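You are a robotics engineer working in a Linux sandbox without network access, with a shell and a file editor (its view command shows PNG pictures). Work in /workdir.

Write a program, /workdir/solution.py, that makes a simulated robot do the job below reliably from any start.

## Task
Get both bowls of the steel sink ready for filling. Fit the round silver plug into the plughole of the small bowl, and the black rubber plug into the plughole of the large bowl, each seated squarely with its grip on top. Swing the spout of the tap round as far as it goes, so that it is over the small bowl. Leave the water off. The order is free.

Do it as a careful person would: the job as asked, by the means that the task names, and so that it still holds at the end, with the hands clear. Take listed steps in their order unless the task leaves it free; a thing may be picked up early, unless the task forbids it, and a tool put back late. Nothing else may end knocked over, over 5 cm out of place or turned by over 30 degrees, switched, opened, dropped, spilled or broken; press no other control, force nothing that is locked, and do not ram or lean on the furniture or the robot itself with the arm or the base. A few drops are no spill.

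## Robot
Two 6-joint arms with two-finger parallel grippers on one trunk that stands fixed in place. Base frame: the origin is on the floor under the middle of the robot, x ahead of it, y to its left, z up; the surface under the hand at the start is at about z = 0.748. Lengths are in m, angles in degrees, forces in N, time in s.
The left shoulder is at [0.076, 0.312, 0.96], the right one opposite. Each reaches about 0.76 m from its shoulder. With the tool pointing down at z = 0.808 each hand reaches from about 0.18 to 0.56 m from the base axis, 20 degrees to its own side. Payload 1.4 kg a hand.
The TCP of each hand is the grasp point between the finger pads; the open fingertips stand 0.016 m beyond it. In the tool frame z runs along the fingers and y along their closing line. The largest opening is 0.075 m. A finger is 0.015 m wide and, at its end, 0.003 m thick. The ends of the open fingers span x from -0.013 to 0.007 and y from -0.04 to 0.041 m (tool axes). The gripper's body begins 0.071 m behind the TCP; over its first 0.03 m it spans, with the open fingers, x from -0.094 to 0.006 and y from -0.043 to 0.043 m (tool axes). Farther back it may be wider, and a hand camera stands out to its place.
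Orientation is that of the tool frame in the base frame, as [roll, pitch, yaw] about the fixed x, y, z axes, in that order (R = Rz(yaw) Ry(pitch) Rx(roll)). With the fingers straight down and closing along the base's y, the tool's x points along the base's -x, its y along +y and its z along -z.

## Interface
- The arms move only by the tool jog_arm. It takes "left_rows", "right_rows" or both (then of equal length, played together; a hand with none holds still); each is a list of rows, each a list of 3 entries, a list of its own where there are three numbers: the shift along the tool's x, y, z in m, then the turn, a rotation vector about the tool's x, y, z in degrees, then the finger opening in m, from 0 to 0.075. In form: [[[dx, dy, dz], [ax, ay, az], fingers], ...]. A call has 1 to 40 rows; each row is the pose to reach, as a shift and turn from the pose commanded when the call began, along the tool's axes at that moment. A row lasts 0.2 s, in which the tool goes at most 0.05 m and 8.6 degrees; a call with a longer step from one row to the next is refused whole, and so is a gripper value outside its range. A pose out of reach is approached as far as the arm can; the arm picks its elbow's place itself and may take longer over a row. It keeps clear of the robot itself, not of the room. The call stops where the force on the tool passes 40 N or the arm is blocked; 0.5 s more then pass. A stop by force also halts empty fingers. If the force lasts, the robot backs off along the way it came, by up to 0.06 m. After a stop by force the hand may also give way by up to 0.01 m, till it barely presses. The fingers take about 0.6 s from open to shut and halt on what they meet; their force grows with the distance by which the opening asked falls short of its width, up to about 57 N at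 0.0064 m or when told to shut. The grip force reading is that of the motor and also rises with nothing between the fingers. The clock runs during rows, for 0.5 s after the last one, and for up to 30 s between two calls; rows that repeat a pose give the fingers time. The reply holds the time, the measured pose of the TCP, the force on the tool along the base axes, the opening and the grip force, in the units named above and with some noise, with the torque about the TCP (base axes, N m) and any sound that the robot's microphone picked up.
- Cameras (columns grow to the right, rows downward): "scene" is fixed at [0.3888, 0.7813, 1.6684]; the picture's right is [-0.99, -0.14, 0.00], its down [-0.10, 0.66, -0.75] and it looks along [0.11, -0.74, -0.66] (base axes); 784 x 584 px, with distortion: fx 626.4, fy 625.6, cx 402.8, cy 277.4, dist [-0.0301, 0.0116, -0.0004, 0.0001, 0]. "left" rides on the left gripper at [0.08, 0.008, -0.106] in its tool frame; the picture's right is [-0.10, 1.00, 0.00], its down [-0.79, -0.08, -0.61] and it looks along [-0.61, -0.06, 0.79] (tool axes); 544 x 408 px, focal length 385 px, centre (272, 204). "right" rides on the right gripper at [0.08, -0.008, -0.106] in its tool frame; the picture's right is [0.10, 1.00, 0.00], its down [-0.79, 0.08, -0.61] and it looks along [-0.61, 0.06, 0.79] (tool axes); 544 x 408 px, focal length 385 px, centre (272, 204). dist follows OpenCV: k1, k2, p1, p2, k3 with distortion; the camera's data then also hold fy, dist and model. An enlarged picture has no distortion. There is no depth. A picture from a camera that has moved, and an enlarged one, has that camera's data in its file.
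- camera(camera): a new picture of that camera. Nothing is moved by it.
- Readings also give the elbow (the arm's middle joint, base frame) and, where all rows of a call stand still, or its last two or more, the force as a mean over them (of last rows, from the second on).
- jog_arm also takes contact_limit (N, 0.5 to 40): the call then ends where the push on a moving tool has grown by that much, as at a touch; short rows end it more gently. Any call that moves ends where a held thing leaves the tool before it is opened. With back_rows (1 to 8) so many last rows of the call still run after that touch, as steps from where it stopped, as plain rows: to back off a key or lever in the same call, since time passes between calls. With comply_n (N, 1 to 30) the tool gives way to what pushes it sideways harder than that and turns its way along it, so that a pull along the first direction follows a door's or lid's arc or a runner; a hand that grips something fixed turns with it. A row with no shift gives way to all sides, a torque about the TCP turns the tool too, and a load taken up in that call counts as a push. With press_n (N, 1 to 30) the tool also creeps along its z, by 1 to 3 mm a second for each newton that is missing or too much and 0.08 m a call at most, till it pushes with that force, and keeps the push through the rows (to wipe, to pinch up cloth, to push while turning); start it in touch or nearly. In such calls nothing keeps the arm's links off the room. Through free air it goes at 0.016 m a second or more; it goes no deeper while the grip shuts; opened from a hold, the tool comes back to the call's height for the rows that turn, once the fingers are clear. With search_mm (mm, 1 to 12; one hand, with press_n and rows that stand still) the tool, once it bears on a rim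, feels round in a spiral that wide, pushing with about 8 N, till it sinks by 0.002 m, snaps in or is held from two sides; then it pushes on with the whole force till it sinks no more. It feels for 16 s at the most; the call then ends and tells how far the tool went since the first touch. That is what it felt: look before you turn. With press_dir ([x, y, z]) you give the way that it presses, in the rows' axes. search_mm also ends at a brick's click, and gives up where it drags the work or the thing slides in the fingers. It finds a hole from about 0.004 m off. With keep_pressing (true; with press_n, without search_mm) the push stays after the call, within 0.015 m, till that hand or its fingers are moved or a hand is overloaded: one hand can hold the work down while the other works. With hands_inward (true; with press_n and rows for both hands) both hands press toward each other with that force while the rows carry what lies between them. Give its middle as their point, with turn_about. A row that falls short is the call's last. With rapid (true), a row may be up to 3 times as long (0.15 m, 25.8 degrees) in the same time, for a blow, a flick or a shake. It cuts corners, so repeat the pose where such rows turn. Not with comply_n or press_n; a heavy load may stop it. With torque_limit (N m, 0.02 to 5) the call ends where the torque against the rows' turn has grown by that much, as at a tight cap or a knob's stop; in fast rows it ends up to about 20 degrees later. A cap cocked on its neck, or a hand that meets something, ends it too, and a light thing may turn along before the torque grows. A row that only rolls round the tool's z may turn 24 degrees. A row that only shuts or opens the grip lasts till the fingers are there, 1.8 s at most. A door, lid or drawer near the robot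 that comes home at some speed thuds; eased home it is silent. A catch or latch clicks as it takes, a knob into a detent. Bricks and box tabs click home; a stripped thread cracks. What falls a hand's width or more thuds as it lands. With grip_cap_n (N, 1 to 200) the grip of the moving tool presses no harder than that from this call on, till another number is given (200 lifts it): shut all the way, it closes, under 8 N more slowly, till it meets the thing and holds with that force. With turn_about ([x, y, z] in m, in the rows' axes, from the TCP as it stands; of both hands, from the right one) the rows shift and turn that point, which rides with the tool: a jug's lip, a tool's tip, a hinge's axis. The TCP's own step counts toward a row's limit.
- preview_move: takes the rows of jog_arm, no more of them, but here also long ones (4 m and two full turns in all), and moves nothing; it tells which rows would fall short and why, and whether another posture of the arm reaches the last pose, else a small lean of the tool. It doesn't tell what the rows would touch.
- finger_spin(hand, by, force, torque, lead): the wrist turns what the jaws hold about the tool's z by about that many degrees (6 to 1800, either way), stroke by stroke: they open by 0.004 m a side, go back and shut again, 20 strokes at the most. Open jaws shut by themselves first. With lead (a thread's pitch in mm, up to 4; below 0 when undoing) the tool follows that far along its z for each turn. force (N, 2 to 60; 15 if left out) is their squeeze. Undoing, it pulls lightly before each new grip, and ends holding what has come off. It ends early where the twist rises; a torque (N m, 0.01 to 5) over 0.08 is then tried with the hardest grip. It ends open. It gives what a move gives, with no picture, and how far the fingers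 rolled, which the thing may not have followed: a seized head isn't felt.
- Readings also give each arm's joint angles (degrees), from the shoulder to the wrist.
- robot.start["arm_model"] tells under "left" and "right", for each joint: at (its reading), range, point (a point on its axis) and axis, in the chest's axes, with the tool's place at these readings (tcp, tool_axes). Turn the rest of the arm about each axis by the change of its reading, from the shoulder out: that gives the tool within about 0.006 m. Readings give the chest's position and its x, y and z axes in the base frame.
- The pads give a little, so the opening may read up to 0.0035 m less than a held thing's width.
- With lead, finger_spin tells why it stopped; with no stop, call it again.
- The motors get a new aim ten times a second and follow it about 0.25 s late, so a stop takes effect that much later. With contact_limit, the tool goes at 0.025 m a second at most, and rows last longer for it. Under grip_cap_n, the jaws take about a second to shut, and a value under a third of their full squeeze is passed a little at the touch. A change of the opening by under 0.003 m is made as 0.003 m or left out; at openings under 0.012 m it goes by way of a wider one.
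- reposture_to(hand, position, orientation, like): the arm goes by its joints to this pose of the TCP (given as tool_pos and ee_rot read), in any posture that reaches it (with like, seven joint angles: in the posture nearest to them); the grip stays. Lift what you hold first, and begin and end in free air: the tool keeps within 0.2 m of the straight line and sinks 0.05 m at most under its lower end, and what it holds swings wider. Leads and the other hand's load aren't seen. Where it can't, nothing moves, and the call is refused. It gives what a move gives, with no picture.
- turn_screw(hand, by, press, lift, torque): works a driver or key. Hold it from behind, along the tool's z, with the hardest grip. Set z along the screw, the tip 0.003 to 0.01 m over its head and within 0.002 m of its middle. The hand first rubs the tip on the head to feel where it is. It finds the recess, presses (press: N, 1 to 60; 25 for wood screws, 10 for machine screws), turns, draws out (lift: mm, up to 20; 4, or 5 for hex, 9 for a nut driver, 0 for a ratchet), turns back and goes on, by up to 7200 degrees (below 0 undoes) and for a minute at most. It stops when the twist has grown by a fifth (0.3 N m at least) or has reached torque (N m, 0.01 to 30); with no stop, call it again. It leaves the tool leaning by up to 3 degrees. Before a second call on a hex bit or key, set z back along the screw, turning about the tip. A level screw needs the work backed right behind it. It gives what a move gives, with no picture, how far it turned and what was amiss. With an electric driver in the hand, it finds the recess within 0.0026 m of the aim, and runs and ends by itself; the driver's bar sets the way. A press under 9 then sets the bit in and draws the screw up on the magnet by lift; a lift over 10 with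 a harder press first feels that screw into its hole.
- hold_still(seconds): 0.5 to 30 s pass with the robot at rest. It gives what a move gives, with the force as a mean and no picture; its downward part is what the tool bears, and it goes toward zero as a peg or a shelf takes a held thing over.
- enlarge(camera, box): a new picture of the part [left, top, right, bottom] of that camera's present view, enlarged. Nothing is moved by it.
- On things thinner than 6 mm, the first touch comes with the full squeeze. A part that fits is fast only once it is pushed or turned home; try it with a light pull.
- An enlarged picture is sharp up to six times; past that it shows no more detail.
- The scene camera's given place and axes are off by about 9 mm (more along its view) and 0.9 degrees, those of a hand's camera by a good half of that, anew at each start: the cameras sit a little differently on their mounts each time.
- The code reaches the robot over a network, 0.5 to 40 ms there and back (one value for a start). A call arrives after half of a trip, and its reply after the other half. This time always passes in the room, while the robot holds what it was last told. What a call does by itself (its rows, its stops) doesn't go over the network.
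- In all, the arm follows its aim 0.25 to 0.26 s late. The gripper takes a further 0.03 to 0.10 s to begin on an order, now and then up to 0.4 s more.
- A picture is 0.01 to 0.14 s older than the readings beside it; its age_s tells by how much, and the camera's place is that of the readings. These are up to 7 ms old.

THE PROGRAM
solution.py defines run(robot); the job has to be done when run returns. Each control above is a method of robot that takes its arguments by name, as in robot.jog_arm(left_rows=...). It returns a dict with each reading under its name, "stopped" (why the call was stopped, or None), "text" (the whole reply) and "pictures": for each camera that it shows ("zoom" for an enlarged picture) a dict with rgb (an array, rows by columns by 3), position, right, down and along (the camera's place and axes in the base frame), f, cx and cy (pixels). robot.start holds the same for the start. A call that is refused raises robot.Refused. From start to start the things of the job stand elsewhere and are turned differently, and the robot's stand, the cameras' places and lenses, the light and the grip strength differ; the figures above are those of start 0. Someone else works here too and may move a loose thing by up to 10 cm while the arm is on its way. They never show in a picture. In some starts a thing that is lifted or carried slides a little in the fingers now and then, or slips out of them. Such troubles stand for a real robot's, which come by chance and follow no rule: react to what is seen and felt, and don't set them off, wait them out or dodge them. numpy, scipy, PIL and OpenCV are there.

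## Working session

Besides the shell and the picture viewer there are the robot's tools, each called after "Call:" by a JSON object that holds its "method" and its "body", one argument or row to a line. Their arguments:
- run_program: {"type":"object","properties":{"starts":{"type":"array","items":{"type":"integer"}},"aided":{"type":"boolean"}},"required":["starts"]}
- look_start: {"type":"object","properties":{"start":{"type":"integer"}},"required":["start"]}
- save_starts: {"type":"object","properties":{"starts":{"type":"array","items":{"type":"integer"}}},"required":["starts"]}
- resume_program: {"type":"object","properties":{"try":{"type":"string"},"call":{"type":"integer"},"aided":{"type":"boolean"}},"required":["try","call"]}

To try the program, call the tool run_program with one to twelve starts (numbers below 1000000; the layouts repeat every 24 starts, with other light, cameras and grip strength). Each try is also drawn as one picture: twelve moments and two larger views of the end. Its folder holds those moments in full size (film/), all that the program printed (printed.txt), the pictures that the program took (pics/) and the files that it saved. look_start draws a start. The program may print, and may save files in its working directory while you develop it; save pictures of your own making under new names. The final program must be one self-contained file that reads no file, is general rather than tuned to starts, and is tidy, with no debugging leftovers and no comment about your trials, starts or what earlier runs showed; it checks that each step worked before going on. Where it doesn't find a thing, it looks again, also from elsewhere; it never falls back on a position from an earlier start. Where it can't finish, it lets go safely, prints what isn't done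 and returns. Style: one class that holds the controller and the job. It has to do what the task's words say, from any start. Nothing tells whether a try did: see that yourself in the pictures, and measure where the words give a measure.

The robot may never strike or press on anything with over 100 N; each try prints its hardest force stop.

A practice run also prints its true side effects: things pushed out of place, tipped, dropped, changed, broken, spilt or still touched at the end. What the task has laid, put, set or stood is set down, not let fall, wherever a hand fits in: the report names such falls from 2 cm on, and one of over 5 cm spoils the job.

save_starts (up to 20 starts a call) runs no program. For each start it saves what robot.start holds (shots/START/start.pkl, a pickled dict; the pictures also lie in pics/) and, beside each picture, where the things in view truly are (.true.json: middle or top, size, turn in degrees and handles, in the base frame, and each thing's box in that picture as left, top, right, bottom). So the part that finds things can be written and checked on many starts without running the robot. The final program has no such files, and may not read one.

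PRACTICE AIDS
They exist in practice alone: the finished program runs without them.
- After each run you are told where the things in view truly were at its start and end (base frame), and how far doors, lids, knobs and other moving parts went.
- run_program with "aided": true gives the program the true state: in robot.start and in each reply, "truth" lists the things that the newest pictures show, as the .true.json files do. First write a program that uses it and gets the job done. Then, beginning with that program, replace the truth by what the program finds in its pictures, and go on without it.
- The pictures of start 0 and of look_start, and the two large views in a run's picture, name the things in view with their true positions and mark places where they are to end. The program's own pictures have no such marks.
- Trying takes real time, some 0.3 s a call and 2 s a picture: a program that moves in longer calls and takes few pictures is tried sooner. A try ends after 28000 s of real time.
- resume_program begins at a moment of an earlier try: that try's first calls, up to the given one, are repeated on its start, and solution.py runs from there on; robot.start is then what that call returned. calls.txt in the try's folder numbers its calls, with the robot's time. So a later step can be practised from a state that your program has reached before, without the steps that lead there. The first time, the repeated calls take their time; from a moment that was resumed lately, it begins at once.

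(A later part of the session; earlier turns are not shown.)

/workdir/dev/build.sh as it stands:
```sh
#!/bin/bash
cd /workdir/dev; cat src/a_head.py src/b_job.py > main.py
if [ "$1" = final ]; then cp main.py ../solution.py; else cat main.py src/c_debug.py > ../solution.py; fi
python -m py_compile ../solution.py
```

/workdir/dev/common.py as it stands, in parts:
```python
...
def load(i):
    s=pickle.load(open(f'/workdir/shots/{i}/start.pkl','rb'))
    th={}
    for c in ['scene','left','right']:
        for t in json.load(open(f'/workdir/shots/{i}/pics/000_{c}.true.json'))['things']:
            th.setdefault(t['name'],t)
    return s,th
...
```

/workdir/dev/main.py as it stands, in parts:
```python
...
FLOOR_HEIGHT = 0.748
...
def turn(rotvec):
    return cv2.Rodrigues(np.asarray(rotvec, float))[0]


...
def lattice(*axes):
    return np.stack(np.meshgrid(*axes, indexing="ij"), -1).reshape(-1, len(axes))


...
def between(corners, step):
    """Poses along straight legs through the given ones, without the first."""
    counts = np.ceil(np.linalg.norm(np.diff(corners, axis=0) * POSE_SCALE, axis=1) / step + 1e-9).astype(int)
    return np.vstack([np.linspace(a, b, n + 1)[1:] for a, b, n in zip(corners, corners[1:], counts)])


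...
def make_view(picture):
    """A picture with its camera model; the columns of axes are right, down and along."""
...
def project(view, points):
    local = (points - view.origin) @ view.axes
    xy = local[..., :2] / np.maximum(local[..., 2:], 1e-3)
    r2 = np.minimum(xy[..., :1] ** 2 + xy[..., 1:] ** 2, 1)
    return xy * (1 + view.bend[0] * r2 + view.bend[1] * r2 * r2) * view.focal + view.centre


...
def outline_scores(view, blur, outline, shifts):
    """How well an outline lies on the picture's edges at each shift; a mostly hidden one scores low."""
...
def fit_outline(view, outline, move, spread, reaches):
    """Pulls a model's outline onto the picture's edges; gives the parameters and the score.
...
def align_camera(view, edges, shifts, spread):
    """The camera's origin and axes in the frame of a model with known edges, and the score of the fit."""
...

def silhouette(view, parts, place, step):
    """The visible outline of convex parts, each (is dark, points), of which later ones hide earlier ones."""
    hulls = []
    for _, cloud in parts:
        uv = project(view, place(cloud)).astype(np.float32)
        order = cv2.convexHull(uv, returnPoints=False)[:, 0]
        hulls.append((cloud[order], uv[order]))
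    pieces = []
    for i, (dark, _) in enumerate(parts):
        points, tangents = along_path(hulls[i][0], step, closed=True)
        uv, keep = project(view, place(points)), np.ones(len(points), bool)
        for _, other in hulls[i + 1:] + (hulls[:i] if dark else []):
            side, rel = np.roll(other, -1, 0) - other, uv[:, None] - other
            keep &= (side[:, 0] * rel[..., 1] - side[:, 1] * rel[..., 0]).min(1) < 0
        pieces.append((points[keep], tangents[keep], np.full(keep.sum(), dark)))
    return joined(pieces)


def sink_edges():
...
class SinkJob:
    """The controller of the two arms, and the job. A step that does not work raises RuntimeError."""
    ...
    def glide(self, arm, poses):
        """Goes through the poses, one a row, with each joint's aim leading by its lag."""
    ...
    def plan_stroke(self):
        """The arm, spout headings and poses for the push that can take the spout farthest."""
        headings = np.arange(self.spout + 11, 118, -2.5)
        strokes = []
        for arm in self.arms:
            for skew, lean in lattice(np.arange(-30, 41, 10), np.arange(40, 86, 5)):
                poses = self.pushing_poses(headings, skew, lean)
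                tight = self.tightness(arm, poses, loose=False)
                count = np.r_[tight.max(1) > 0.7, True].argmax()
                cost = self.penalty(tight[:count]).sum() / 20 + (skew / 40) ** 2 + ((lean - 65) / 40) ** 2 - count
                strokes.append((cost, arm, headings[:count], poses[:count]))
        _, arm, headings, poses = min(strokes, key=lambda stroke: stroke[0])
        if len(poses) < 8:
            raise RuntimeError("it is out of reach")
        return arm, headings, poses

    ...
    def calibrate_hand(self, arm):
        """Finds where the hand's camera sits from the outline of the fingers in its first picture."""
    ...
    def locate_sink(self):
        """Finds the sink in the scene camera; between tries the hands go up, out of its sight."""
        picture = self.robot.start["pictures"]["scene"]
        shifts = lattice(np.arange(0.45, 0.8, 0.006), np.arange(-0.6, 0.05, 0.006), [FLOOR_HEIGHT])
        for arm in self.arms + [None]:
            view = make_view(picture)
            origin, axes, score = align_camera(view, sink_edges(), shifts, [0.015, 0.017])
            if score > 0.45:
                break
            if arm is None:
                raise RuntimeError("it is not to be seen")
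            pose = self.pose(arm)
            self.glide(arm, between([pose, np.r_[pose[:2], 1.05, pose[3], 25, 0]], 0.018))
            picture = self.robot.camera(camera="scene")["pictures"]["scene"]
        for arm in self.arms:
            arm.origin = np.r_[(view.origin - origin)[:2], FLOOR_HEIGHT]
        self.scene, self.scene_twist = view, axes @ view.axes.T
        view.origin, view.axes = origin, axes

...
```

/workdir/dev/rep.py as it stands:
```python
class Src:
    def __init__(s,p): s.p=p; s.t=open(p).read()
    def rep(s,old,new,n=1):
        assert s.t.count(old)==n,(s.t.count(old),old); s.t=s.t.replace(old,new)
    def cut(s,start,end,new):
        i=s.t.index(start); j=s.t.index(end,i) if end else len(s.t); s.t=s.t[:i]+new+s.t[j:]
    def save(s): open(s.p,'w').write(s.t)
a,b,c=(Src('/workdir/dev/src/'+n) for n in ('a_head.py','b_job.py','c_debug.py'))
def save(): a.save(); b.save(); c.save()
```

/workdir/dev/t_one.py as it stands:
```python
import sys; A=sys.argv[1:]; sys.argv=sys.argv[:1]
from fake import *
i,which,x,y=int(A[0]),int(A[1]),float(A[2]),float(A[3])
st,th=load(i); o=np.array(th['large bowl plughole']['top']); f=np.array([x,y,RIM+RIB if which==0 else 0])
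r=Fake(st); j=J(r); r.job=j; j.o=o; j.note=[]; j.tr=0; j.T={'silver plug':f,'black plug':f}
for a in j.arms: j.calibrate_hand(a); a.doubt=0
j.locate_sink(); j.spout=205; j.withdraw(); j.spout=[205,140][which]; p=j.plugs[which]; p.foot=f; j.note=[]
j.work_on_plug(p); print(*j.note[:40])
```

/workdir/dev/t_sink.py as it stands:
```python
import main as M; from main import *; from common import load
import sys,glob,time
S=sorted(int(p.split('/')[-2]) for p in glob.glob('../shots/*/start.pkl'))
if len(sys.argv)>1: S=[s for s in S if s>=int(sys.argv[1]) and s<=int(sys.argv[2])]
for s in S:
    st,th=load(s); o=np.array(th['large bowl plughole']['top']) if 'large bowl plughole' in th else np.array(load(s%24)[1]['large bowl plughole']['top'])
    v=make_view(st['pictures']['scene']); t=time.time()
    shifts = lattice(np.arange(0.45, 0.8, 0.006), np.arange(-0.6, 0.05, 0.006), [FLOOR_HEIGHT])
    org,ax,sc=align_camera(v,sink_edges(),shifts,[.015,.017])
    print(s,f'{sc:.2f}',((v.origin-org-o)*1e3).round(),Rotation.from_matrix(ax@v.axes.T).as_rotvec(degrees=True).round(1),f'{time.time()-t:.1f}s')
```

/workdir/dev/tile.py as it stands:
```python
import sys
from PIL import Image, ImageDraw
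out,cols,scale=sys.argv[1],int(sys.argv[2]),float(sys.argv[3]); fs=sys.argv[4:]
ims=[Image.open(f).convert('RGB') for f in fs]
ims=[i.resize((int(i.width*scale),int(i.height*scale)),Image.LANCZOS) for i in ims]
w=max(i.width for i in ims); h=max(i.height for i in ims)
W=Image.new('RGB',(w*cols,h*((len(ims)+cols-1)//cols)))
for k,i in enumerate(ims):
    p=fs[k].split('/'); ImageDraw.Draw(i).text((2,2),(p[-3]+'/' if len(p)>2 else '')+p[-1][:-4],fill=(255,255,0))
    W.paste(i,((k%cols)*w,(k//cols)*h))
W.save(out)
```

```bash
cd /workdir/dev; cat > t_sink2.py <<'E'
import main as M; from main import *; from common import load, save
import sys
for s in map(int,sys.argv[1:]):
    st,th=load(s); o=np.array(th['large bowl plughole']['top']) if 'large bowl plughole' in th else np.array(load(s%24)[1]['large bowl plughole']['top'])
    v=make_view(st['pictures']['scene']); edges=sink_edges(); outline = edges + (np.zeros(len(edges[0]), bool),)
    shifts = lattice(np.arange(0.45, 0.8, 0.006), np.arange(-0.6, 0.05, 0.006), [FLOOR_HEIGHT])
    sc=outline_scores(v,2.0,outline,shifts); res=[]
    for k in range(6):
        i=sc.argmax(); sh=shifts[i]; c=sc[i]; sc[np.linalg.norm(shifts-sh,axis=1)<0.02]=-9
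        org,ax,f=align_camera(v,edges,sh[None],[.015,.017])
        print(s,f'{c:.2f}',((sh-o)*1e3).round(),f'-> {f:.2f}',((v.origin-org-o)*1e3).round(),Rotation.from_matrix(ax@v.axes.T).as_rotvec(degrees=True).round(1))
        res.append((f,org,ax))
    f,v.origin,v.axes=max(res,key=lambda r:r[0]); im=np.array(st['pictures']['scene']['rgb']).copy()
    for u in project(v,edges[0]): cv2.circle(im,tuple(np.round(u).astype(int).tolist()),1,(0,255,0),-1)
    save(f'/tmp/sk{s}.png',im)
E
python t_sink2.py 25 141 158; python tile.py /tmp/sk.png 2 1 /tmp/sk25.png /tmp/sk141.png
```

```text
25 0.52 [-21.  65.   0.] -> 0.47 [-26.  83.   9.] [0.5 0.1 0.1]
25 0.52 [ 3. 53.  0.] -> 0.73 [  9.  23. -26.] [-0.9  0.3  0.7]
25 0.45 [-21.  89.   0.] -> 0.39 [-30.  92.  14.] [-0.1  0.5  0.2]
25 0.44 [-21. 137.   0.] -> 0.46 [-23. 140.  24.] [-0.3 -0.  -0.1]
25 0.44 [ 3. 95.  0.] -> 0.46 [  6.  71. -20.] [-0.1  0.1  0.2]
25 0.43 [-21.  41.   0.] -> 0.40 [-21.  50.  -0.] [ 0.1 -0.2  0.2]
141 0.47 [ 3. -1.  0.] -> 0.48 [ 7. 12.  2.] [ 0.3 -0.2  0.3]
141 0.37 [-3. 23.  0.] -> 0.45 [-5.  1.  5.] [-0.1 -0.4 -0.4]
141 0.33 [ -3. -49.   0.] -> 0.35 [ -8. -58.   7.] [-0.5 -0.2 -0.5]
141 0.32 [27.  5.  0.] -> 0.32 [30. 14.  3.] [0.1 0.3 0.8]
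141 0.31 [ 3. 47.  0.] -> 0.29 [-3. 37.  4.] [-0.2  0.1 -0.1]
141 0.31 [51.  5.  0.] -> 0.31 [40. 12.  3.] [ 0.3  0.1 -0.3]
158 0.62 [-15. -15.   0.] -> 0.58 [-5. -1. 10.] [ 0.1 -0.4  0.1]
158 0.47 [-21. -39.   0.] -> 0.45 [-26. -27.  -2.] [ 0.2  0.4 -0. ]
158 0.45 [-51. -15.   0.] -> 0.40 [-38.   1.   9.] [ 0.1 -1.  -0.4]
158 0.45 [ -9. -57.   0.] -> 0.45 [ -1. -49.   8.] [ 0.1 -0.7  0.1]
158 0.42 [-15.   9.   0.] -> 0.57 [-5.  1.  9.] [ 0.2 -0.4  0.1]
158 0.40 [-21. -75.   0.] -> 0.44 [ -8. -81.  10.] [-0.8 -0.9 -0. ]
```

View /tmp/sk.png

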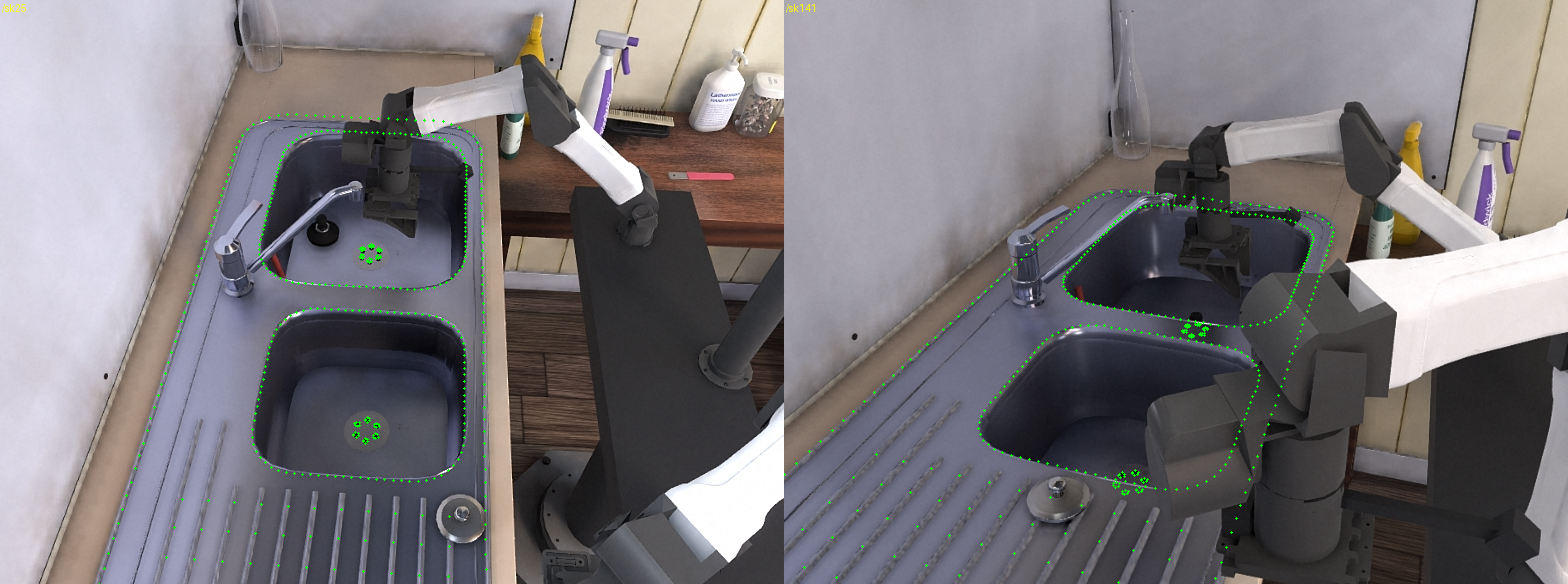

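```bash
cd /workdir/dev; cp main.py main_old.py; cat > e1.py <<'E'
from rep import *
a.cut('''    outline = edges + (np.zeros(len(edges[0]), bool),)
    shift = shifts''','def silhouette','''    outline = edges + (np.zeros(len(edges[0]), bool),)
    scores, fits = outline_scores(view, 2.0, outline, shifts), []
    for _ in range(6):
        shift = shifts[scores.argmax()]
        scores[np.linalg.norm(shifts - shift, axis=1) < spread[0]] = -1
        x, score = fit_outline(view, lambda x: outline,
                               lambda x, p: (p + shift - view.origin) @ turn(x[3:]).T + view.origin + x[:3],
                               np.repeat(spread, 3), [4, 4, 3, 3, 2, 2, 1.5, 1.5, 1, 1])
        fits.append((view.origin - shift - x[:3] @ turn(x[3:]), turn(x[3:]).T @ view.axes, score))
    return max(fits, key=lambda fit: fit[2])


''')
b.cut('''        picture = self.robot.start["pictures"]["scene"]
''','''        for arm in self.arms:
            arm.origin = np.r_''','''        view = make_view(self.robot.start["pictures"]["scene"])
        shifts = lattice(np.arange(0.45, 0.8, 0.006), np.arange(-0.6, 0.05, 0.006), [FLOOR_HEIGHT])
        fits = [align_camera(view, sink_edges(), shifts, [0.015, 0.017])]
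        for arm in self.arms:
            if fits[-1][2] < 0.56:
                pose = self.pose(arm)
                self.glide(arm, between([pose, np.r_[pose[:2], 1.05, pose[3], 25, 0]], 0.018))
                view = make_view(self.robot.camera(camera="scene")["pictures"]["scene"])
                fits.append(align_camera(view, sink_edges(), shifts, [0.015, 0.017]))
        origin, axes, score = max(fits, key=lambda fit: fit[2])
        if score < 0.42:
            raise RuntimeError("it is not to be seen")
''')
b.rep('"""Finds the sink in the scene camera; between tries the hands go up, out of its sight."""','"""Finds the sink in the scene camera; while the fit is poor, the hands go up out of its sight in turn."""')
save()
E
python e1.py; ./build.sh; python t_sink.py > /tmp/sink1.txt; sort -k2 -n /tmp/sink1.txt | head -6; python - <<'E'
import re,numpy as np
np.set_printoptions(suppress=True,linewidth=200)
R=np.array([[float(x) for x in re.findall(r'-?\d+\.?\d*',l)] for l in open('/tmp/sink1.txt')])
print(len(R)); print(R[:,2:8].std(0), np.abs(R[:,2:8]).max(0)); print(R[np.abs(R[:,2:4]).max(1)>22][:,:9])
E
```

```text
141 0.48 [ 7. 12.  2.] [ 0.3 -0.2  0.3] 0.9s
158 0.58 [-5. -1. 10.] [ 0.1 -0.4  0.1] 0.8s
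136 0.61 [ 0. -9.  2.] [-0.2  0.   0.2] 0.8s
14 0.62 [14. 17.  2.] [0.2 0.2 0.8] 0.8s
151 0.63 [ -5. -18. -16.] [0.7 0.5 0.4] 0.9s
2 0.63 [-20.   8.  -7.] [-0.4  0.3 -0.8] 0.8s
104
[13.32578528 10.14457254  9.58112647  0.40756076  0.50238245  0.47954845] [31.  33.  32.   0.9  1.3  1.3]
[[ 21.     0.66 -30.    -4.    -1.     0.7    0.5   -0.7    0.9 ]
 [ 25.     0.73   9.    23.   -26.    -0.9    0.3    0.7    0.8 ]
 [100.     0.76 -25.   -15.     6.    -0.4    0.4    0.4    0.8 ]
 [127.     0.81 -26.    -4.    -8.    -0.     0.1   -0.5    0.8 ]
 [130.     0.65  29.    -0.    -1.     0.2    0.2    0.4    0.8 ]
 [142.     0.75   2.   -25.   -32.    -0.2   -0.4    0.7    0.8 ]
 [157.     0.71  24.    -3.    -5.     0.1   -0.3   -0.7    0.9 ]
 [161.     0.73  31.   -18.    20.    -0.2   -0.1    0.2    0.8 ]
 [172.     0.67   7.   -26.   -10.    -0.1    0.3    0.2    0.9 ]
 [176.     0.82   1.    33.   -11.     0.4    0.6   -0.4    0.9 ]]
```

```bash
cd /workdir/dev; cat > t_cal.py <<'E'
import main as N, main_old as O, glob, numpy as np
from common import load
from types import SimpleNamespace
from scipy.spatial.transform import Rotation
S=sorted(int(p.split('/')[-2]) for p in glob.glob('../shots/*/start.pkl'))
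sc={}
for M in (N,O):
    def w(*a,f=M.align_camera,M=M):
        r=f(*a); sc[M]=r[2]; return r
    M.align_camera=w
low=[]
for s in S:
    st,_=load(s)
    for k in (0,1):
        m=[]
        for M in (N,O):
            j=M.SinkJob(SimpleNamespace(start=st)); j.calibrate_hand(j.arms[k]); m.append(j.arms[k].mount)
        d=np.linalg.norm(m[0][0]-m[1][0])*1e3; low.append(sc[N])
        if d>0.7 or sc[N]<0.62: print(s,k,f'{sc[N]:.2f} {sc[O]:.2f} d {d:.1f}',(m[0][0]*1e3).round(1),(m[1][0]*1e3).round(1))
print(np.percentile(low,[0,5,50]))
E
timeout 570 python t_cal.py
```

```text
[0.86925654 0.88797156 0.92452566]
```

```bash
cd /workdir/dev; python - <<'E'
import re,numpy as np
np.set_printoptions(suppress=True,linewidth=200,precision=2)
R=np.array([[float(x) for x in re.findall(r'-?\d+\.?\d*',l)] for l in open('/tmp/sink1.txt')])
print(R[:,2:8].mean(0)); print(np.corrcoef(R[:,2:8].T))
A=np.c_[R[:,4:8],np.ones(len(R))]
for k in (2,3):
    c=np.linalg.lstsq(A,R[:,k],rcond=None)[0]; print(c,(R[:,k]-A@c).std(),np.abs(R[:,k]-A@c).max())
E
timeout 400 python fake.py 2>&1 | tail -30
```

```text
[-0.02 -0.83 -3.76  0.07  0.06  0.04]
[[ 1.    0.01  0.04  0.13 -0.46  0.06]
 [ 0.01  1.    0.19  0.    0.03 -0.07]
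 [ 0.04  0.19  1.   -0.01  0.04  0.14]
 [ 0.13  0.   -0.01  1.   -0.14 -0.24]
 [-0.46  0.03  0.04 -0.14  1.    0.23]
 [ 0.06 -0.07  0.14 -0.24  0.23  1.  ]]
[  0.05   3.46 -13.12   5.27   0.48] 11.494975170935344 28.39509869747589
[ 0.22 -0.37  1.   -2.43  0.06] 9.895833302183618 33.88956665743178
Done.
9 [np.True_, np.True_] True 5s 3s 52 | G(21,12,0.62) P(-21,12,0.60L) S(r,215-145,skew40,lean85) S(l,156-118,skew0,lean75) G(12,32,0.00) P(20,32,0.60L) maxroute 0.58f
Done.
10 [np.True_, np.True_] True 5s 4s 55 | G(6,24,0.63) P(-35,24,0.60L) S(r,215-148,skew30,lean85) S(l,158-118,skew10,lean85) G(2,32,0.11) P(19,32,0.60L) maxroute 0.58f
Done.
11 [np.True_, np.True_] True 5s 4s 56 | G(-6,32,0.63) P(-35,32,0.72cam) S(r,215-138,skew30,lean85) S(l,151-118,skew20,lean80) G(-5,58,0.50) P(-35,58,0.60L) maxroute 0.73L
Done.
12 [np.True_, np.True_] True 5s 4s 54 | G(22,22,0.63) P(-35,22,0.60L) S(r,215-160,skew30,lean85) S(l,171-118,skew10,lean85) G(14,44,0.00) P(29,44,0.60L) maxroute 0.72f
Done.
13 [np.True_, np.True_] True 5s 4s 55 | G(2,28,0.63) P(-35,28,0.60L) S(r,215-142,skew30,lean85) S(l,154-118,skew10,lean85) G(-5,46,0.05) P(30,46,0.60L) maxroute 0.58f
Done.
14 [np.True_, np.True_] True 5s 4s 54 | G(32,14,0.62) P(-27,14,0.60L) S(r,215-138,skew40,lean85) S(l,151-118,skew0,lean75) G(7,18,0.13) P(5,18,0.60L) maxroute 0.58f
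Done.
15 [np.True_, np.True_] True 5s 3s 54 | G(2,18,0.63) P(-32,18,0.60L) S(r,215-132,skew40,lean85) S(l,151-118,skew0,lean75) G(-9,32,0.00) P(19,32,0.60L) maxroute 0.89q3
Done.
16 [np.True_, np.True_] True 4s 3s 54 | G(13,18,0.63) P(-32,18,0.60L) S(r,215-132,skew40,lean85) S(l,151-118,skew0,lean75) G(-0,20,0.00) P(-1,20,0.60L) maxroute 0.91q3
Done.
17 [np.True_, np.True_] True 4s 3s 47 | G(2,28,0.63) P(-36,28,0.60L) S(r,215-125,skew30,lean85) G(-6,28,0.19) P(-21,28,0.60L) maxroute 0.93q3
Done.
18 [np.True_, np.True_] True 3s 2s 55 | G(9,18,0.63) P(-32,18,0.60L) S(r,215-132,skew40,lean85) S(l,151-118,skew0,lean75) G(8,18,0.14) P(-1,18,0.60L) maxroute 0.90q3
Done.
19 [np.True_, np.True_] True 4s 3s 54 | G(-0,18,0.63) P(-32,18,0.60L) S(r,215-132,skew40,lean85) S(l,151-118,skew0,lean75) G(0,40,0.12) P(24,40,0.60L) maxroute 0.87q3
Done.
20 [np.True_, np.True_] True 4s 3s 54 | G(12,18,0.63) P(-32,18,0.60L) S(r,215-132,skew40,lean85) S(l,151-118,skew0,lean75) G(-6,42,0.00) P(29,42,0.60L) maxroute 0.90q3
Done.
21 [np.True_, np.True_] True 3s 2s 55 | G(-1,20,0.63) P(-32,20,0.60L) S(r,215-132,skew40,lean85) S(l,151-118,skew0,lean75) G(13,18,0.20) P(-1,18,0.60L) maxroute 0.90q3
Done.
22 [np.True_, np.True_] True 5s 4s 56 | G(20,28,0.63) P(-35,28,0.60L) S(r,215-142,skew30,lean85) S(l,154-118,skew10,lean85) G(-3,34,0.00) P(20,34,0.60L) maxroute 0.58f
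Done.
23 [np.True_, np.True_] True 4s 3s 47 | G(-2,24,0.63) P(-37,24,0.60L) S(r,215-130,skew30,lean85) G(-8,24,0.11) P(-6,24,0.60L) maxroute 0.92q3
```

```bash
cd /workdir/dev; (python t_one.py 11 0 0.04 0.59; python t_one.py 11 1 -0.11 0) 2>&1 | tail -6
```

```text
V[-68,13,60,1,15] r0:0.11reach G(-6,44,0.63) V[-6,1,20,0,2] r0:0.09reach G(-6,44,0.63) r0:0.47f P[0.01,0.4,0.0](-29,44,0.60L) r2:0.26L G(-24,38,0.43) V[-1,1,21,-1,3] r0:0.08f G(-24,38,0.43) r0:0.48f P[0.01,0.45,0.0](-15,38,0.60L) r0:0.41cam G(-15,34,0.43) V[5,-1,18,2,4] r0:0.22cam G(-15,34,0.43) r0:0.48f P(-35,34,0.79cam) r0:0.72cam r2:0.56cam | |
V[40,84,-2,-56,2] r0:0.51q3 G(-87,28,0.76) V[15,14,24,-1,-2] r0:0.42q3 G(-87,28,0.76) r0:0.65f P(-15,28,0.60L) r2:0.25b | r2:0.28cam |
```

Call:
{"method": "run_program", "body": {
  "starts": [24,25,26,31,141,176,161,36,37,38,39,40]
}}

```text
start 24: the program ran to its end; ended at 243 s after 146 calls; force stops 0; side effects: none; picture: runs/021_start24/film.png
truly, at the start (base frame, m): plug middle [0.491, 0.348, 0.919], turned -136.0 degrees; small bowl plughole top [0.555, 0.1, 0.748], turned -90.0 degrees; large bowl plug middle [0.712, -0.34, 0.776], turned -140.0 degrees; large bowl plughole top [0.585, -0.305, 0.748], turned -90.0 degrees; tap spout middle [0.664, -0.143, 1.017], turned to 50.0 degrees (shut 0.0, open 115.0); pot scraper middle [0.683, -0.184, 0.815], turned -90.0 degrees; mixer tap lever middle [0.787, -0.094, 1.009], turned to -0.0 degrees (shut 0.0, open 28.0); dish liquid bottle middle [0.28, -0.655, 0.852], turned -100.0 degrees
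truly, at the end (base frame, m): plug middle [0.556, 0.099, 0.761], turned 179.0 degrees; small bowl plughole top [0.555, 0.1, 0.748], turned -90.0 degrees; large bowl plug middle [0.582, -0.303, 0.776], turned -108.0 degrees; large bowl plughole top [0.585, -0.305, 0.748], turned -90.0 degrees; tap spout middle [0.685, 0.006, 1.017], turned to 115.0 degrees (shut 0.0, open 115.0); garden spray trigger middle [0.065, -0.657, 1.018], turned to -0.0 degrees (shut 0.0, open 20.0); dish liquid bottle middle [0.28, -0.655, 0.852], turned -100.0 degrees; garden spray bottle middle [0.096, -0.666, 0.918], turned -105.0 degrees; lemon cleaner bottle middle [0.243, -0.796, 0.893], turned -10.0 degrees
truly, parts that move: tap spout turns from 0 (shut) to 115 (open) degrees: 50 at the start, 50 to 115 on the way, 115 at the end; mixer tap lever turns from 0 (shut) to 28 (open) degrees: -0 at the start, -0 to -0 on the way, -0 at the end; garden spray trigger turns from 0 (shut) to 20 (open) degrees: -0 at the start, -0 to -0 on the way, -0 at the end
Done.
END [(np.True_, '[-1.4,0.6,4.0]'), (np.True_, '[-5.7,3.5,-1.3]')] True 139.0 pics 28 t 243.1

start 25: the program ran to its end; ended at 214 s after 131 calls; force stops 0; side effects: none; picture: runs/021_start25/film.png
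truly, at the start (base frame, m): plug middle [0.401, 0.302, 0.919], turned 82.0 degrees; small bowl plughole top [0.555, 0.1, 0.748], turned -90.0 degrees; large bowl plug middle [0.693, -0.358, 0.776], turned 67.0 degrees; large bowl plughole top [0.585, -0.305, 0.748], turned -90.0 degrees; tap spout middle [0.664, -0.143, 1.017], turned to 50.0 degrees (shut 0.0, open 115.0); pot scraper middle [0.683, -0.184, 0.815], turned -90.0 degrees; mixer tap lever middle [0.787, -0.094, 1.009], turned to -0.0 degrees (shut 0.0, open 28.0); dish liquid bottle middle [0.28, -0.655, 0.852], turned -100.0 degrees
truly, at the end (base frame, m): plug middle [0.552, 0.102, 0.761], turned 49.0 degrees; small bowl plughole top [0.555, 0.1, 0.748], turned -90.0 degrees; large bowl plug middle [0.587, -0.305, 0.776], turned 97.0 degrees; large bowl plughole top [0.585, -0.305, 0.748], turned -90.0 degrees; tap spout middle [0.685, 0.006, 1.017], turned to 115.0 degrees (shut 0.0, open 115.0); garden spray trigger middle [0.065, -0.657, 1.018], turned to -0.0 degrees (shut 0.0, open 20.0); dish liquid bottle middle [0.28, -0.655, 0.852], turned -100.0 degrees; garden spray bottle middle [0.096, -0.666, 0.918], turned -105.0 degrees; lemon cleaner bottle middle [0.243, -0.796, 0.893], turned -10.0 degrees
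truly, parts that move: tap spout turns from 0 (shut) to 115 (open) degrees: 50 at the start, 50 to 115 on the way, 115 at the end; mixer tap lever turns from 0 (shut) to 28 (open) degrees: -0 at the start, -0 to -0 on the way, -0 at the end; garden spray trigger turns from 0 (shut) to 20 (open) degrees: -0 at the start, -0 to -0 on the way, -0 at the end
Done.
END [(np.True_, '[-3.9,1.5,-7.1]'), (np.True_, '[7.0,0.1,-5.9]')] True 140.0 pics 26 t 213.6

start 26: the program ran to its end; ended at 211 s after 129 calls; force stops 0; side effects: none; picture: runs/021_start26/film.png
truly, at the start (base frame, m): plug middle [0.609, 0.388, 0.919], turned 31.0 degrees; small bowl plughole top [0.555, 0.1, 0.748], turned -90.0 degrees; large bowl plug middle [0.586, -0.281, 0.776], turned -110.0 degrees; large bowl plughole top [0.585, -0.305, 0.748], turned -90.0 degrees; tap spout middle [0.664, -0.143, 1.017], turned to 50.0 degrees (shut 0.0, open 115.0); pot scraper middle [0.683, -0.184, 0.815], turned -90.0 degrees; mixer tap lever middle [0.787, -0.094, 1.009], turned to -0.0 degrees (shut 0.0, open 28.0); dish liquid bottle middle [0.28, -0.655, 0.852], turned -100.0 degrees
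truly, at the end (base frame, m): plug middle [0.554, 0.102, 0.761], turned -20.0 degrees; small bowl plughole top [0.555, 0.1, 0.748], turned -90.0 degrees; large bowl plug middle [0.585, -0.304, 0.776], turned -112.0 degrees; large bowl plughole top [0.585, -0.305, 0.748], turned -90.0 degrees; tap spout middle [0.685, 0.006, 1.017], turned to 115.0 degrees (shut 0.0, open 115.0); garden spray trigger middle [0.065, -0.657, 1.018], turned to -0.0 degrees (shut 0.0, open 20.0); dish liquid bottle middle [0.28, -0.655, 0.852], turned -100.0 degrees; garden spray bottle middle [0.096, -0.666, 0.918], turned -105.0 degrees; lemon cleaner bottle middle [0.243, -0.796, 0.893], turned -10.0 degrees
truly, parts that move: tap spout turns from 0 (shut) to 115 (open) degrees: 50 at the start, 50 to 115 on the way, 115 at the end; mixer tap lever turns from 0 (shut) to 28 (open) degrees: -0 at the start, -0 to -0 on the way, -0 at the end; garden spray trigger turns from 0 (shut) to 20 (open) degrees: -0 at the start, -0 to -0 on the way, -0 at the end
Done.
END [(np.True_, '[-3.7,4.2,-2.2]'), (np.True_, '[0.7,2.5,-7.5]')] True 139.0 pics 27 t 211.4

start 31: the program ran to its end; ended at 225 s after 145 calls; force stops 0; side effects: none; picture: runs/021_start31/film.png
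truly, at the start (base frame, m): plug middle [0.529, 0.34, 0.919], turned 70.0 degrees; small bowl plughole top [0.555, 0.1, 0.748], turned -90.0 degrees; large bowl plug middle [0.646, -0.333, 0.776], turned -178.0 degrees; large bowl plughole top [0.585, -0.305, 0.748], turned -90.0 degrees; tap spout middle [0.664, -0.143, 1.017], turned to 50.0 degrees (shut 0.0, open 115.0); pot scraper middle [0.683, -0.184, 0.815], turned -90.0 degrees; mixer tap lever middle [0.787, -0.094, 1.009], turned to -0.0 degrees (shut 0.0, open 28.0); dish liquid bottle middle [0.28, -0.655, 0.852], turned -100.0 degrees
truly, at the end (base frame, m): plug middle [0.554, 0.101, 0.761], turned 34.0 degrees; small bowl plughole top [0.555, 0.1, 0.748], turned -90.0 degrees; large bowl plug middle [0.584, -0.303, 0.776], turned -179.0 degrees; large bowl plughole top [0.585, -0.305, 0.748], turned -90.0 degrees; tap spout middle [0.685, 0.006, 1.017], turned to 115.0 degrees (shut 0.0, open 115.0); dish liquid bottle middle [0.28, -0.655, 0.852], turned -100.0 degrees; garden spray bottle middle [0.096, -0.666, 0.918], turned -105.0 degrees
truly, parts that move: tap spout turns from 0 (shut) to 115 (open) degrees: 50 at the start, 50 to 115 on the way, 115 at the end; mixer tap lever turns from 0 (shut) to 28 (open) degrees: -0 at the start, -0 to -0 on the way, -0 at the end
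Done.
END [(np.True_, '[1.9,6.6,2.4]'), (np.True_, '[-0.8,1.0,-9.7]')] True 140.0 pics 29 t 224.6

start 141: the program ran to its end; ended at 287 s after 199 calls; force stops 0; side effects: none; picture: runs/021_start141/film.png
truly, at the start (base frame, m): plug middle [0.558, 0.295, 0.919], turned 174.0 degrees; small bowl plughole top [0.555, 0.1, 0.748], turned -90.0 degrees; large bowl plug middle [0.57, -0.272, 0.776], turned -100.0 degrees; large bowl plughole top [0.585, -0.305, 0.748], turned -90.0 degrees; tap spout middle [0.664, -0.143, 1.017], turned to 50.0 degrees (shut 0.0, open 115.0); pot scraper middle [0.683, -0.184, 0.815], turned -90.0 degrees; mixer tap lever middle [0.787, -0.094, 1.009], turned to -0.0 degrees (shut 0.0, open 28.0); dish liquid bottle middle [0.28, -0.655, 0.852], turned -100.0 degrees
truly, at the end (base frame, m): plug middle [0.553, 0.102, 0.761], turned 148.0 degrees; small bowl plughole top [0.555, 0.1, 0.748], turned -90.0 degrees; large bowl plug middle [0.584, -0.304, 0.776], turned -102.0 degrees; large bowl plughole top [0.585, -0.305, 0.748], turned -90.0 degrees; tap spout middle [0.685, 0.006, 1.017], turned to 115.0 degrees (shut 0.0, open 115.0); garden spray trigger middle [0.065, -0.657, 1.018], turned to -0.0 degrees (shut 0.0, open 20.0); dish liquid bottle middle [0.28, -0.655, 0.852], turned -100.0 degrees; garden spray bottle middle [0.096, -0.666, 0.918], turned -105.0 degrees
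truly, parts that move: tap spout turns from 0 (shut) to 115 (open) degrees: 50 at the start, 50 to 115 on the way, 115 at the end; mixer tap lever turns from 0 (shut) to 28 (open) degrees: -0 at the start, -0 to -0 on the way, -0 at the end; garden spray trigger turns from 0 (shut) to 20 (open) degrees: -0 at the start, -0 to -0 on the way, -0 at the end
Done.
END [(np.True_, '[-2.4,0.0,-2.3]'), (np.True_, '[0.5,3.1,-3.2]')] True 139.0 pics 43 t 287.2

start 176: the program ran to its end; ended at 229 s after 149 calls; force stops 0; side effects: none; picture: runs/021_start176/film.png
truly, at the start (base frame, m): plug middle [0.48, 0.425, 0.919], turned -13.0 degrees; small bowl plughole top [0.555, 0.0, 0.748], turned -90.0 degrees; large bowl plug middle [0.625, -0.381, 0.776], turned 96.0 degrees; large bowl plughole top [0.585, -0.405, 0.748], turned -90.0 degrees; tap spout middle [0.664, -0.243, 1.017], turned to 50.0 degrees (shut 0.0, open 115.0); dish liquid bottle middle [0.28, -0.755, 0.852], turned -100.0 degrees
truly, at the end (base frame, m): plug middle [0.556, 0.002, 0.761], turned -71.0 degrees; small bowl plughole top [0.555, 0.0, 0.748], turned -90.0 degrees; large bowl plug middle [0.584, -0.405, 0.776], turned 84.0 degrees; large bowl plughole top [0.585, -0.405, 0.748], turned -90.0 degrees; tap spout middle [0.685, -0.094, 1.017], turned to 115.0 degrees (shut 0.0, open 115.0)
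truly, parts that move: tap spout turns from 0 (shut) to 115 (open) degrees: 50 at the start, 50 to 115 on the way, 115 at the end; mixer tap lever turns from 0 (shut) to 28 (open) degrees: -0 at the start, -0 to -0 on the way, -0 at the end
Done.
END [(np.True_, '[0.8,3.9,-1.0]'), (np.True_, '[2.1,3.9,-1.1]')] True 140.0 pics 30 t 228.6

start 161: the program ran to its end; ended at 262 s after 180 calls; force stops 0; side effects: none; picture: runs/021_start161/film.png
truly, at the start (base frame, m): plug middle [0.502, 0.316, 0.919], turned 12.0 degrees; small bowl plughole top [0.555, 0.0, 0.748], turned -90.0 degrees; large bowl plug middle [0.637, -0.363, 0.776], turned 2.0 degrees; large bowl plughole top [0.585, -0.405, 0.748], turned -90.0 degrees; tap spout middle [0.664, -0.243, 1.017], turned to 50.0 degrees (shut 0.0, open 115.0); garden spray trigger middle [0.065, -0.757, 1.018], turned to -0.0 degrees (shut 0.0, open 20.0); dish liquid bottle middle [0.28, -0.755, 0.852], turned -100.0 degrees; garden spray bottle middle [0.096, -0.766, 0.918], turned -105.0 degrees; lemon cleaner bottle middle [0.243, -0.896, 0.893], turned -10.0 degrees
truly, at the end (base frame, m): plug middle [0.555, 0.0, 0.761], turned -27.0 degrees; small bowl plughole top [0.555, 0.0, 0.748], turned -90.0 degrees; large bowl plug middle [0.583, -0.405, 0.776], turned -18.0 degrees; large bowl plughole top [0.585, -0.405, 0.748], turned -90.0 degrees; tap spout middle [0.685, -0.094, 1.017], turned to 115.0 degrees (shut 0.0, open 115.0); dish liquid bottle middle [0.28, -0.755, 0.852], turned -100.0 degrees
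truly, parts that move: tap spout turns from 0 (shut) to 115 (open) degrees: 50 at the start, 50 to 115 on the way, 115 at the end; garden spray trigger turns from 0 (shut) to 20 (open) degrees: -0 at the start, -0 to -0 on the way, -0 at the end; mixer tap lever turns from 0 (shut) to 28 (open) degrees: -0 at the start, -0 to -0 on the way, -0 at the end
Done.
END [(np.True_, '[-2.9,3.0,4.8]'), (np.True_, '[-2.4,3.4,-2.3]')] True 140.0 pics 35 t 262.2

start 36: the program ran to its end; ended at 257 s after 152 calls; force stops 0; side effects: none; picture: runs/021_start36/film.png
truly, at the start (base frame, m): plug middle [0.499, 0.48, 0.919], turned -138.0 degrees; small bowl plughole top [0.605, 0.25, 0.748], turned -90.0 degrees; large bowl plug middle [0.69, -0.141, 0.776], turned 32.0 degrees; large bowl plughole top [0.635, -0.155, 0.748], turned -90.0 degrees; tap spout middle [0.714, 0.007, 1.017], turned to 50.0 degrees (shut 0.0, open 115.0); dish liquid bottle middle [0.33, -0.505, 0.852], turned -100.0 degrees; garden spray bottle middle [0.146, -0.516, 0.918], turned -105.0 degrees; garden spray trigger middle [0.115, -0.507, 1.018], turned to -0.0 degrees (shut 0.0, open 20.0); lemon cleaner bottle middle [0.293, -0.646, 0.893], turned -10.0 degrees; comb middle [0.015, -0.611, 0.798], turned -8.0 degrees; hair brush middle [0.05, -0.626, 0.778], turned -4.0 degrees
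truly, at the end (base frame, m): plug middle [0.602, 0.253, 0.761], turned 169.0 degrees; small bowl plughole top [0.605, 0.25, 0.748], turned -90.0 degrees; large bowl plug middle [0.635, -0.154, 0.776], turned 47.0 degrees; tap spout middle [0.735, 0.156, 1.017], turned to 115.0 degrees (shut 0.0, open 115.0); garden spray trigger middle [0.115, -0.507, 1.018], turned to -0.0 degrees (shut 0.0, open 20.0); garden spray bottle middle [0.146, -0.516, 0.918], turned -105.0 degrees; dish liquid bottle middle [0.33, -0.505, 0.852], turned -100.0 degrees; lemon cleaner bottle middle [0.293, -0.646, 0.893], turned -10.0 degrees; comb middle [0.015, -0.611, 0.798], turned -8.0 degrees; hair brush middle [0.05, -0.626, 0.778], turned -4.0 degrees
truly, parts that move: tap spout turns from 0 (shut) to 115 (open) degrees: 50 at the start, 50 to 115 on the way, 115 at the end; garden spray trigger turns from 0 (shut) to 20 (open) degrees: -0 at the start, -0 to -0 on the way, -0 at the end; mixer tap lever turns from 0 (shut) to 28 (open) degrees: -0 at the start, -0 to -0 on the way, -0 at the end
Done.
END [(np.True_, '[-2.9,4.3,-1.2]'), (np.True_, '[1.7,3.3,-8.3]')] True 139.0 pics 31 t 257.1

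start 37: the program ran to its end; ended at 277 s after 174 calls; force stops 0; side effects: none; picture: runs/021_start37/film.png
truly, at the start (base frame, m): plug middle [0.6, 0.32, 0.919], turned 163.0 degrees; small bowl plughole top [0.605, 0.1, 0.748], turned -90.0 degrees; large bowl plug middle [0.717, -0.352, 0.776], turned 108.0 degrees; large bowl plughole top [0.635, -0.305, 0.748], turned -90.0 degrees; tap spout middle [0.714, -0.143, 1.017], turned to 50.0 degrees (shut 0.0, open 115.0); dish liquid bottle middle [0.33, -0.655, 0.852], turned -100.0 degrees; garden spray bottle middle [0.146, -0.666, 0.918], turned -105.0 degrees; pot scraper middle [0.733, -0.184, 0.815], turned -90.0 degrees
truly, at the end (base frame, m): plug middle [0.605, 0.102, 0.761], turned 126.0 degrees; small bowl plughole top [0.605, 0.1, 0.748], turned -90.0 degrees; large bowl plug middle [0.634, -0.304, 0.776], turned 142.0 degrees; large bowl plughole top [0.635, -0.305, 0.748], turned -90.0 degrees; tap spout middle [0.735, 0.006, 1.017], turned to 115.0 degrees (shut 0.0, open 115.0); garden spray trigger middle [0.115, -0.657, 1.018], turned to -0.0 degrees (shut 0.0, open 20.0); garden spray bottle middle [0.146, -0.666, 0.918], turned -105.0 degrees; dish liquid bottle middle [0.33, -0.655, 0.852], turned -100.0 degrees; lemon cleaner bottle middle [0.293, -0.796, 0.893], turned -10.0 degrees
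truly, parts that move: tap spout turns from 0 (shut) to 115 (open) degrees: 50 at the start, 50 to 115 on the way, 115 at the end; mixer tap lever turns from 0 (shut) to 28 (open) degrees: -0 at the start, -0 to -0 on the way, -0 at the end; garden spray trigger turns from 0 (shut) to 20 (open) degrees: -0 at the start, -0 to -0 on the way, -0 at the end
Done.
END [(np.True_, '[-0.3,5.8,-3.8]'), (np.True_, '[1.0,0.7,-2.1]')] True 137.0 pics 34 t 276.5

start 38: the program ran to its end; ended at 257 s after 159 calls; force stops 0; side effects: none; picture: runs/021_start38/film.png
truly, at the start (base frame, m): plug middle [0.438, 0.533, 0.919], turned 31.0 degrees; small bowl plughole top [0.555, 0.15, 0.748], turned -90.0 degrees; large bowl plug middle [0.576, -0.24, 0.776], turned -47.0 degrees; large bowl plughole top [0.585, -0.255, 0.748], turned -90.0 degrees; tap spout middle [0.664, -0.093, 1.017], turned to 50.0 degrees (shut 0.0, open 115.0); pot scraper middle [0.683, -0.134, 0.815], turned -90.0 degrees; dish liquid bottle middle [0.28, -0.605, 0.852], turned -100.0 degrees; mixer tap lever middle [0.787, -0.044, 1.009], turned to -0.0 degrees (shut 0.0, open 28.0)
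truly, at the end (base frame, m): plug middle [0.552, 0.15, 0.761], turned -23.0 degrees; small bowl plughole top [0.555, 0.15, 0.748], turned -90.0 degrees; large bowl plug middle [0.582, -0.255, 0.776], turned -49.0 degrees; large bowl plughole top [0.585, -0.255, 0.748], turned -90.0 degrees; tap spout middle [0.685, 0.056, 1.017], turned to 115.0 degrees (shut 0.0, open 115.0); dish liquid bottle middle [0.28, -0.605, 0.852], turned -100.0 degrees; garden spray bottle middle [0.096, -0.616, 0.918], turned -105.0 degrees; lemon cleaner bottle middle [0.243, -0.746, 0.893], turned -10.0 degrees; lemon cleaner trigger middle [0.238, -0.774, 0.968], turned to -0.0 degrees (shut 0.0, open 20.0)
truly, parts that move: tap spout turns from 0 (shut) to 115 (open) degrees: 50 at the start, 50 to 115 on the way, 115 at the end; mixer tap lever turns from 0 (shut) to 28 (open) degrees: -0 at the start, -0 to -0 on the way, -0 at the end; lemon cleaner trigger turns from 0 (shut) to 20 (open) degrees: -0 at the start, -0 to -0 on the way, -0 at the end
Done.
END [(np.True_, '[-4.3,-2.7,1.5]'), (np.True_, '[-3.0,-2.1,-7.4]')] True 140.0 pics 32 t 257.4

start 39: the program ran to its end; ended at 227 s after 147 calls; force stops 0; side effects: none; picture: runs/021_start39/film.png
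truly, at the start (base frame, m): plug middle [0.512, 0.318, 0.919], turned 82.0 degrees; small bowl plughole top [0.555, 0.1, 0.748], turned -90.0 degrees; large bowl plug middle [0.651, -0.392, 0.776], turned -28.0 degrees; large bowl plughole top [0.585, -0.305, 0.748], turned -90.0 degrees; tap spout middle [0.664, -0.143, 1.017], turned to 50.0 degrees (shut 0.0, open 115.0); pot scraper middle [0.683, -0.184, 0.815], turned -90.0 degrees; mixer tap lever middle [0.787, -0.094, 1.009], turned to -0.0 degrees (shut 0.0, open 28.0); dish liquid bottle middle [0.28, -0.655, 0.852], turned -100.0 degrees
truly, at the end (base frame, m): plug middle [0.553, 0.1, 0.761], turned 47.0 degrees; small bowl plughole top [0.555, 0.1, 0.748], turned -90.0 degrees; large bowl plug middle [0.582, -0.303, 0.776], turned -40.0 degrees; large bowl plughole top [0.585, -0.305, 0.748], turned -90.0 degrees; tap spout middle [0.685, 0.006, 1.017], turned to 115.0 degrees (shut 0.0, open 115.0); garden spray trigger middle [0.065, -0.657, 1.018], turned to -0.0 degrees (shut 0.0, open 20.0); dish liquid bottle middle [0.28, -0.655, 0.852], turned -100.0 degrees; garden spray bottle middle [0.096, -0.666, 0.918], turned -105.0 degrees
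truly, parts that move: tap spout turns from 0 (shut) to 115 (open) degrees: 50 at the start, 50 to 115 on the way, 115 at the end; mixer tap lever turns from 0 (shut) to 28 (open) degrees: -0 at the start, -0 to -0 on the way, -0 at the end; garden spray trigger turns from 0 (shut) to 20 (open) degrees: -0 at the start, -0 to -0 on the way, -0 at the end
Done.
END [(np.True_, '[-2.7,-1.8,-1.8]'), (np.True_, '[1.1,7.4,-2.9]')] True 140.0 pics 29 t 227.5

start 40: the program ran to its end; ended at 239 s after 162 calls; force stops 0; side effects: none; picture: runs/021_start40/film.png
truly, at the start (base frame, m): plug middle [0.474, 0.393, 0.919], turned 23.0 degrees; small bowl plughole top [0.555, 0.1, 0.748], turned -90.0 degrees; large bowl plug middle [0.607, -0.304, 0.776], turned -104.0 degrees; large bowl plughole top [0.585, -0.305, 0.748], turned -90.0 degrees; tap spout middle [0.664, -0.143, 1.017], turned to 50.0 degrees (shut 0.0, open 115.0); pot scraper middle [0.683, -0.184, 0.815], turned -90.0 degrees; mixer tap lever middle [0.787, -0.094, 1.009], turned to -0.0 degrees (shut 0.0, open 28.0); dish liquid bottle middle [0.28, -0.655, 0.852], turned -100.0 degrees
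truly, at the end (base frame, m): plug middle [0.555, 0.1, 0.761], turned -22.0 degrees; small bowl plughole top [0.555, 0.1, 0.748], turned -90.0 degrees; large bowl plug middle [0.586, -0.305, 0.776], turned -104.0 degrees; large bowl plughole top [0.585, -0.305, 0.748], turned -90.0 degrees; tap spout middle [0.685, 0.006, 1.017], turned to 115.0 degrees (shut 0.0, open 115.0); dish liquid bottle middle [0.28, -0.655, 0.852], turned -100.0 degrees; garden spray trigger middle [0.065, -0.657, 1.018], turned to -0.0 degrees (shut 0.0, open 20.0); garden spray bottle middle [0.096, -0.666, 0.918], turned -105.0 degrees; lemon cleaner bottle middle [0.243, -0.796, 0.893], turned -10.0 degrees
truly, parts that move: tap spout turns from 0 (shut) to 115 (open) degrees: 50 at the start, 50 to 115 on the way, 115 at the end; mixer tap lever turns from 0 (shut) to 28 (open) degrees: -0 at the start, -0 to -0 on the way, -0 at the end; garden spray trigger turns from 0 (shut) to 20 (open) degrees: -0 at the start, -0 to -0 on the way, -0 at the end
Done.
END [(np.True_, '[-0.6,2.0,-1.3]'), (np.True_, '[0.2,-2.5,-8.6]')] True 140.0 pics 33 t 238.5
```

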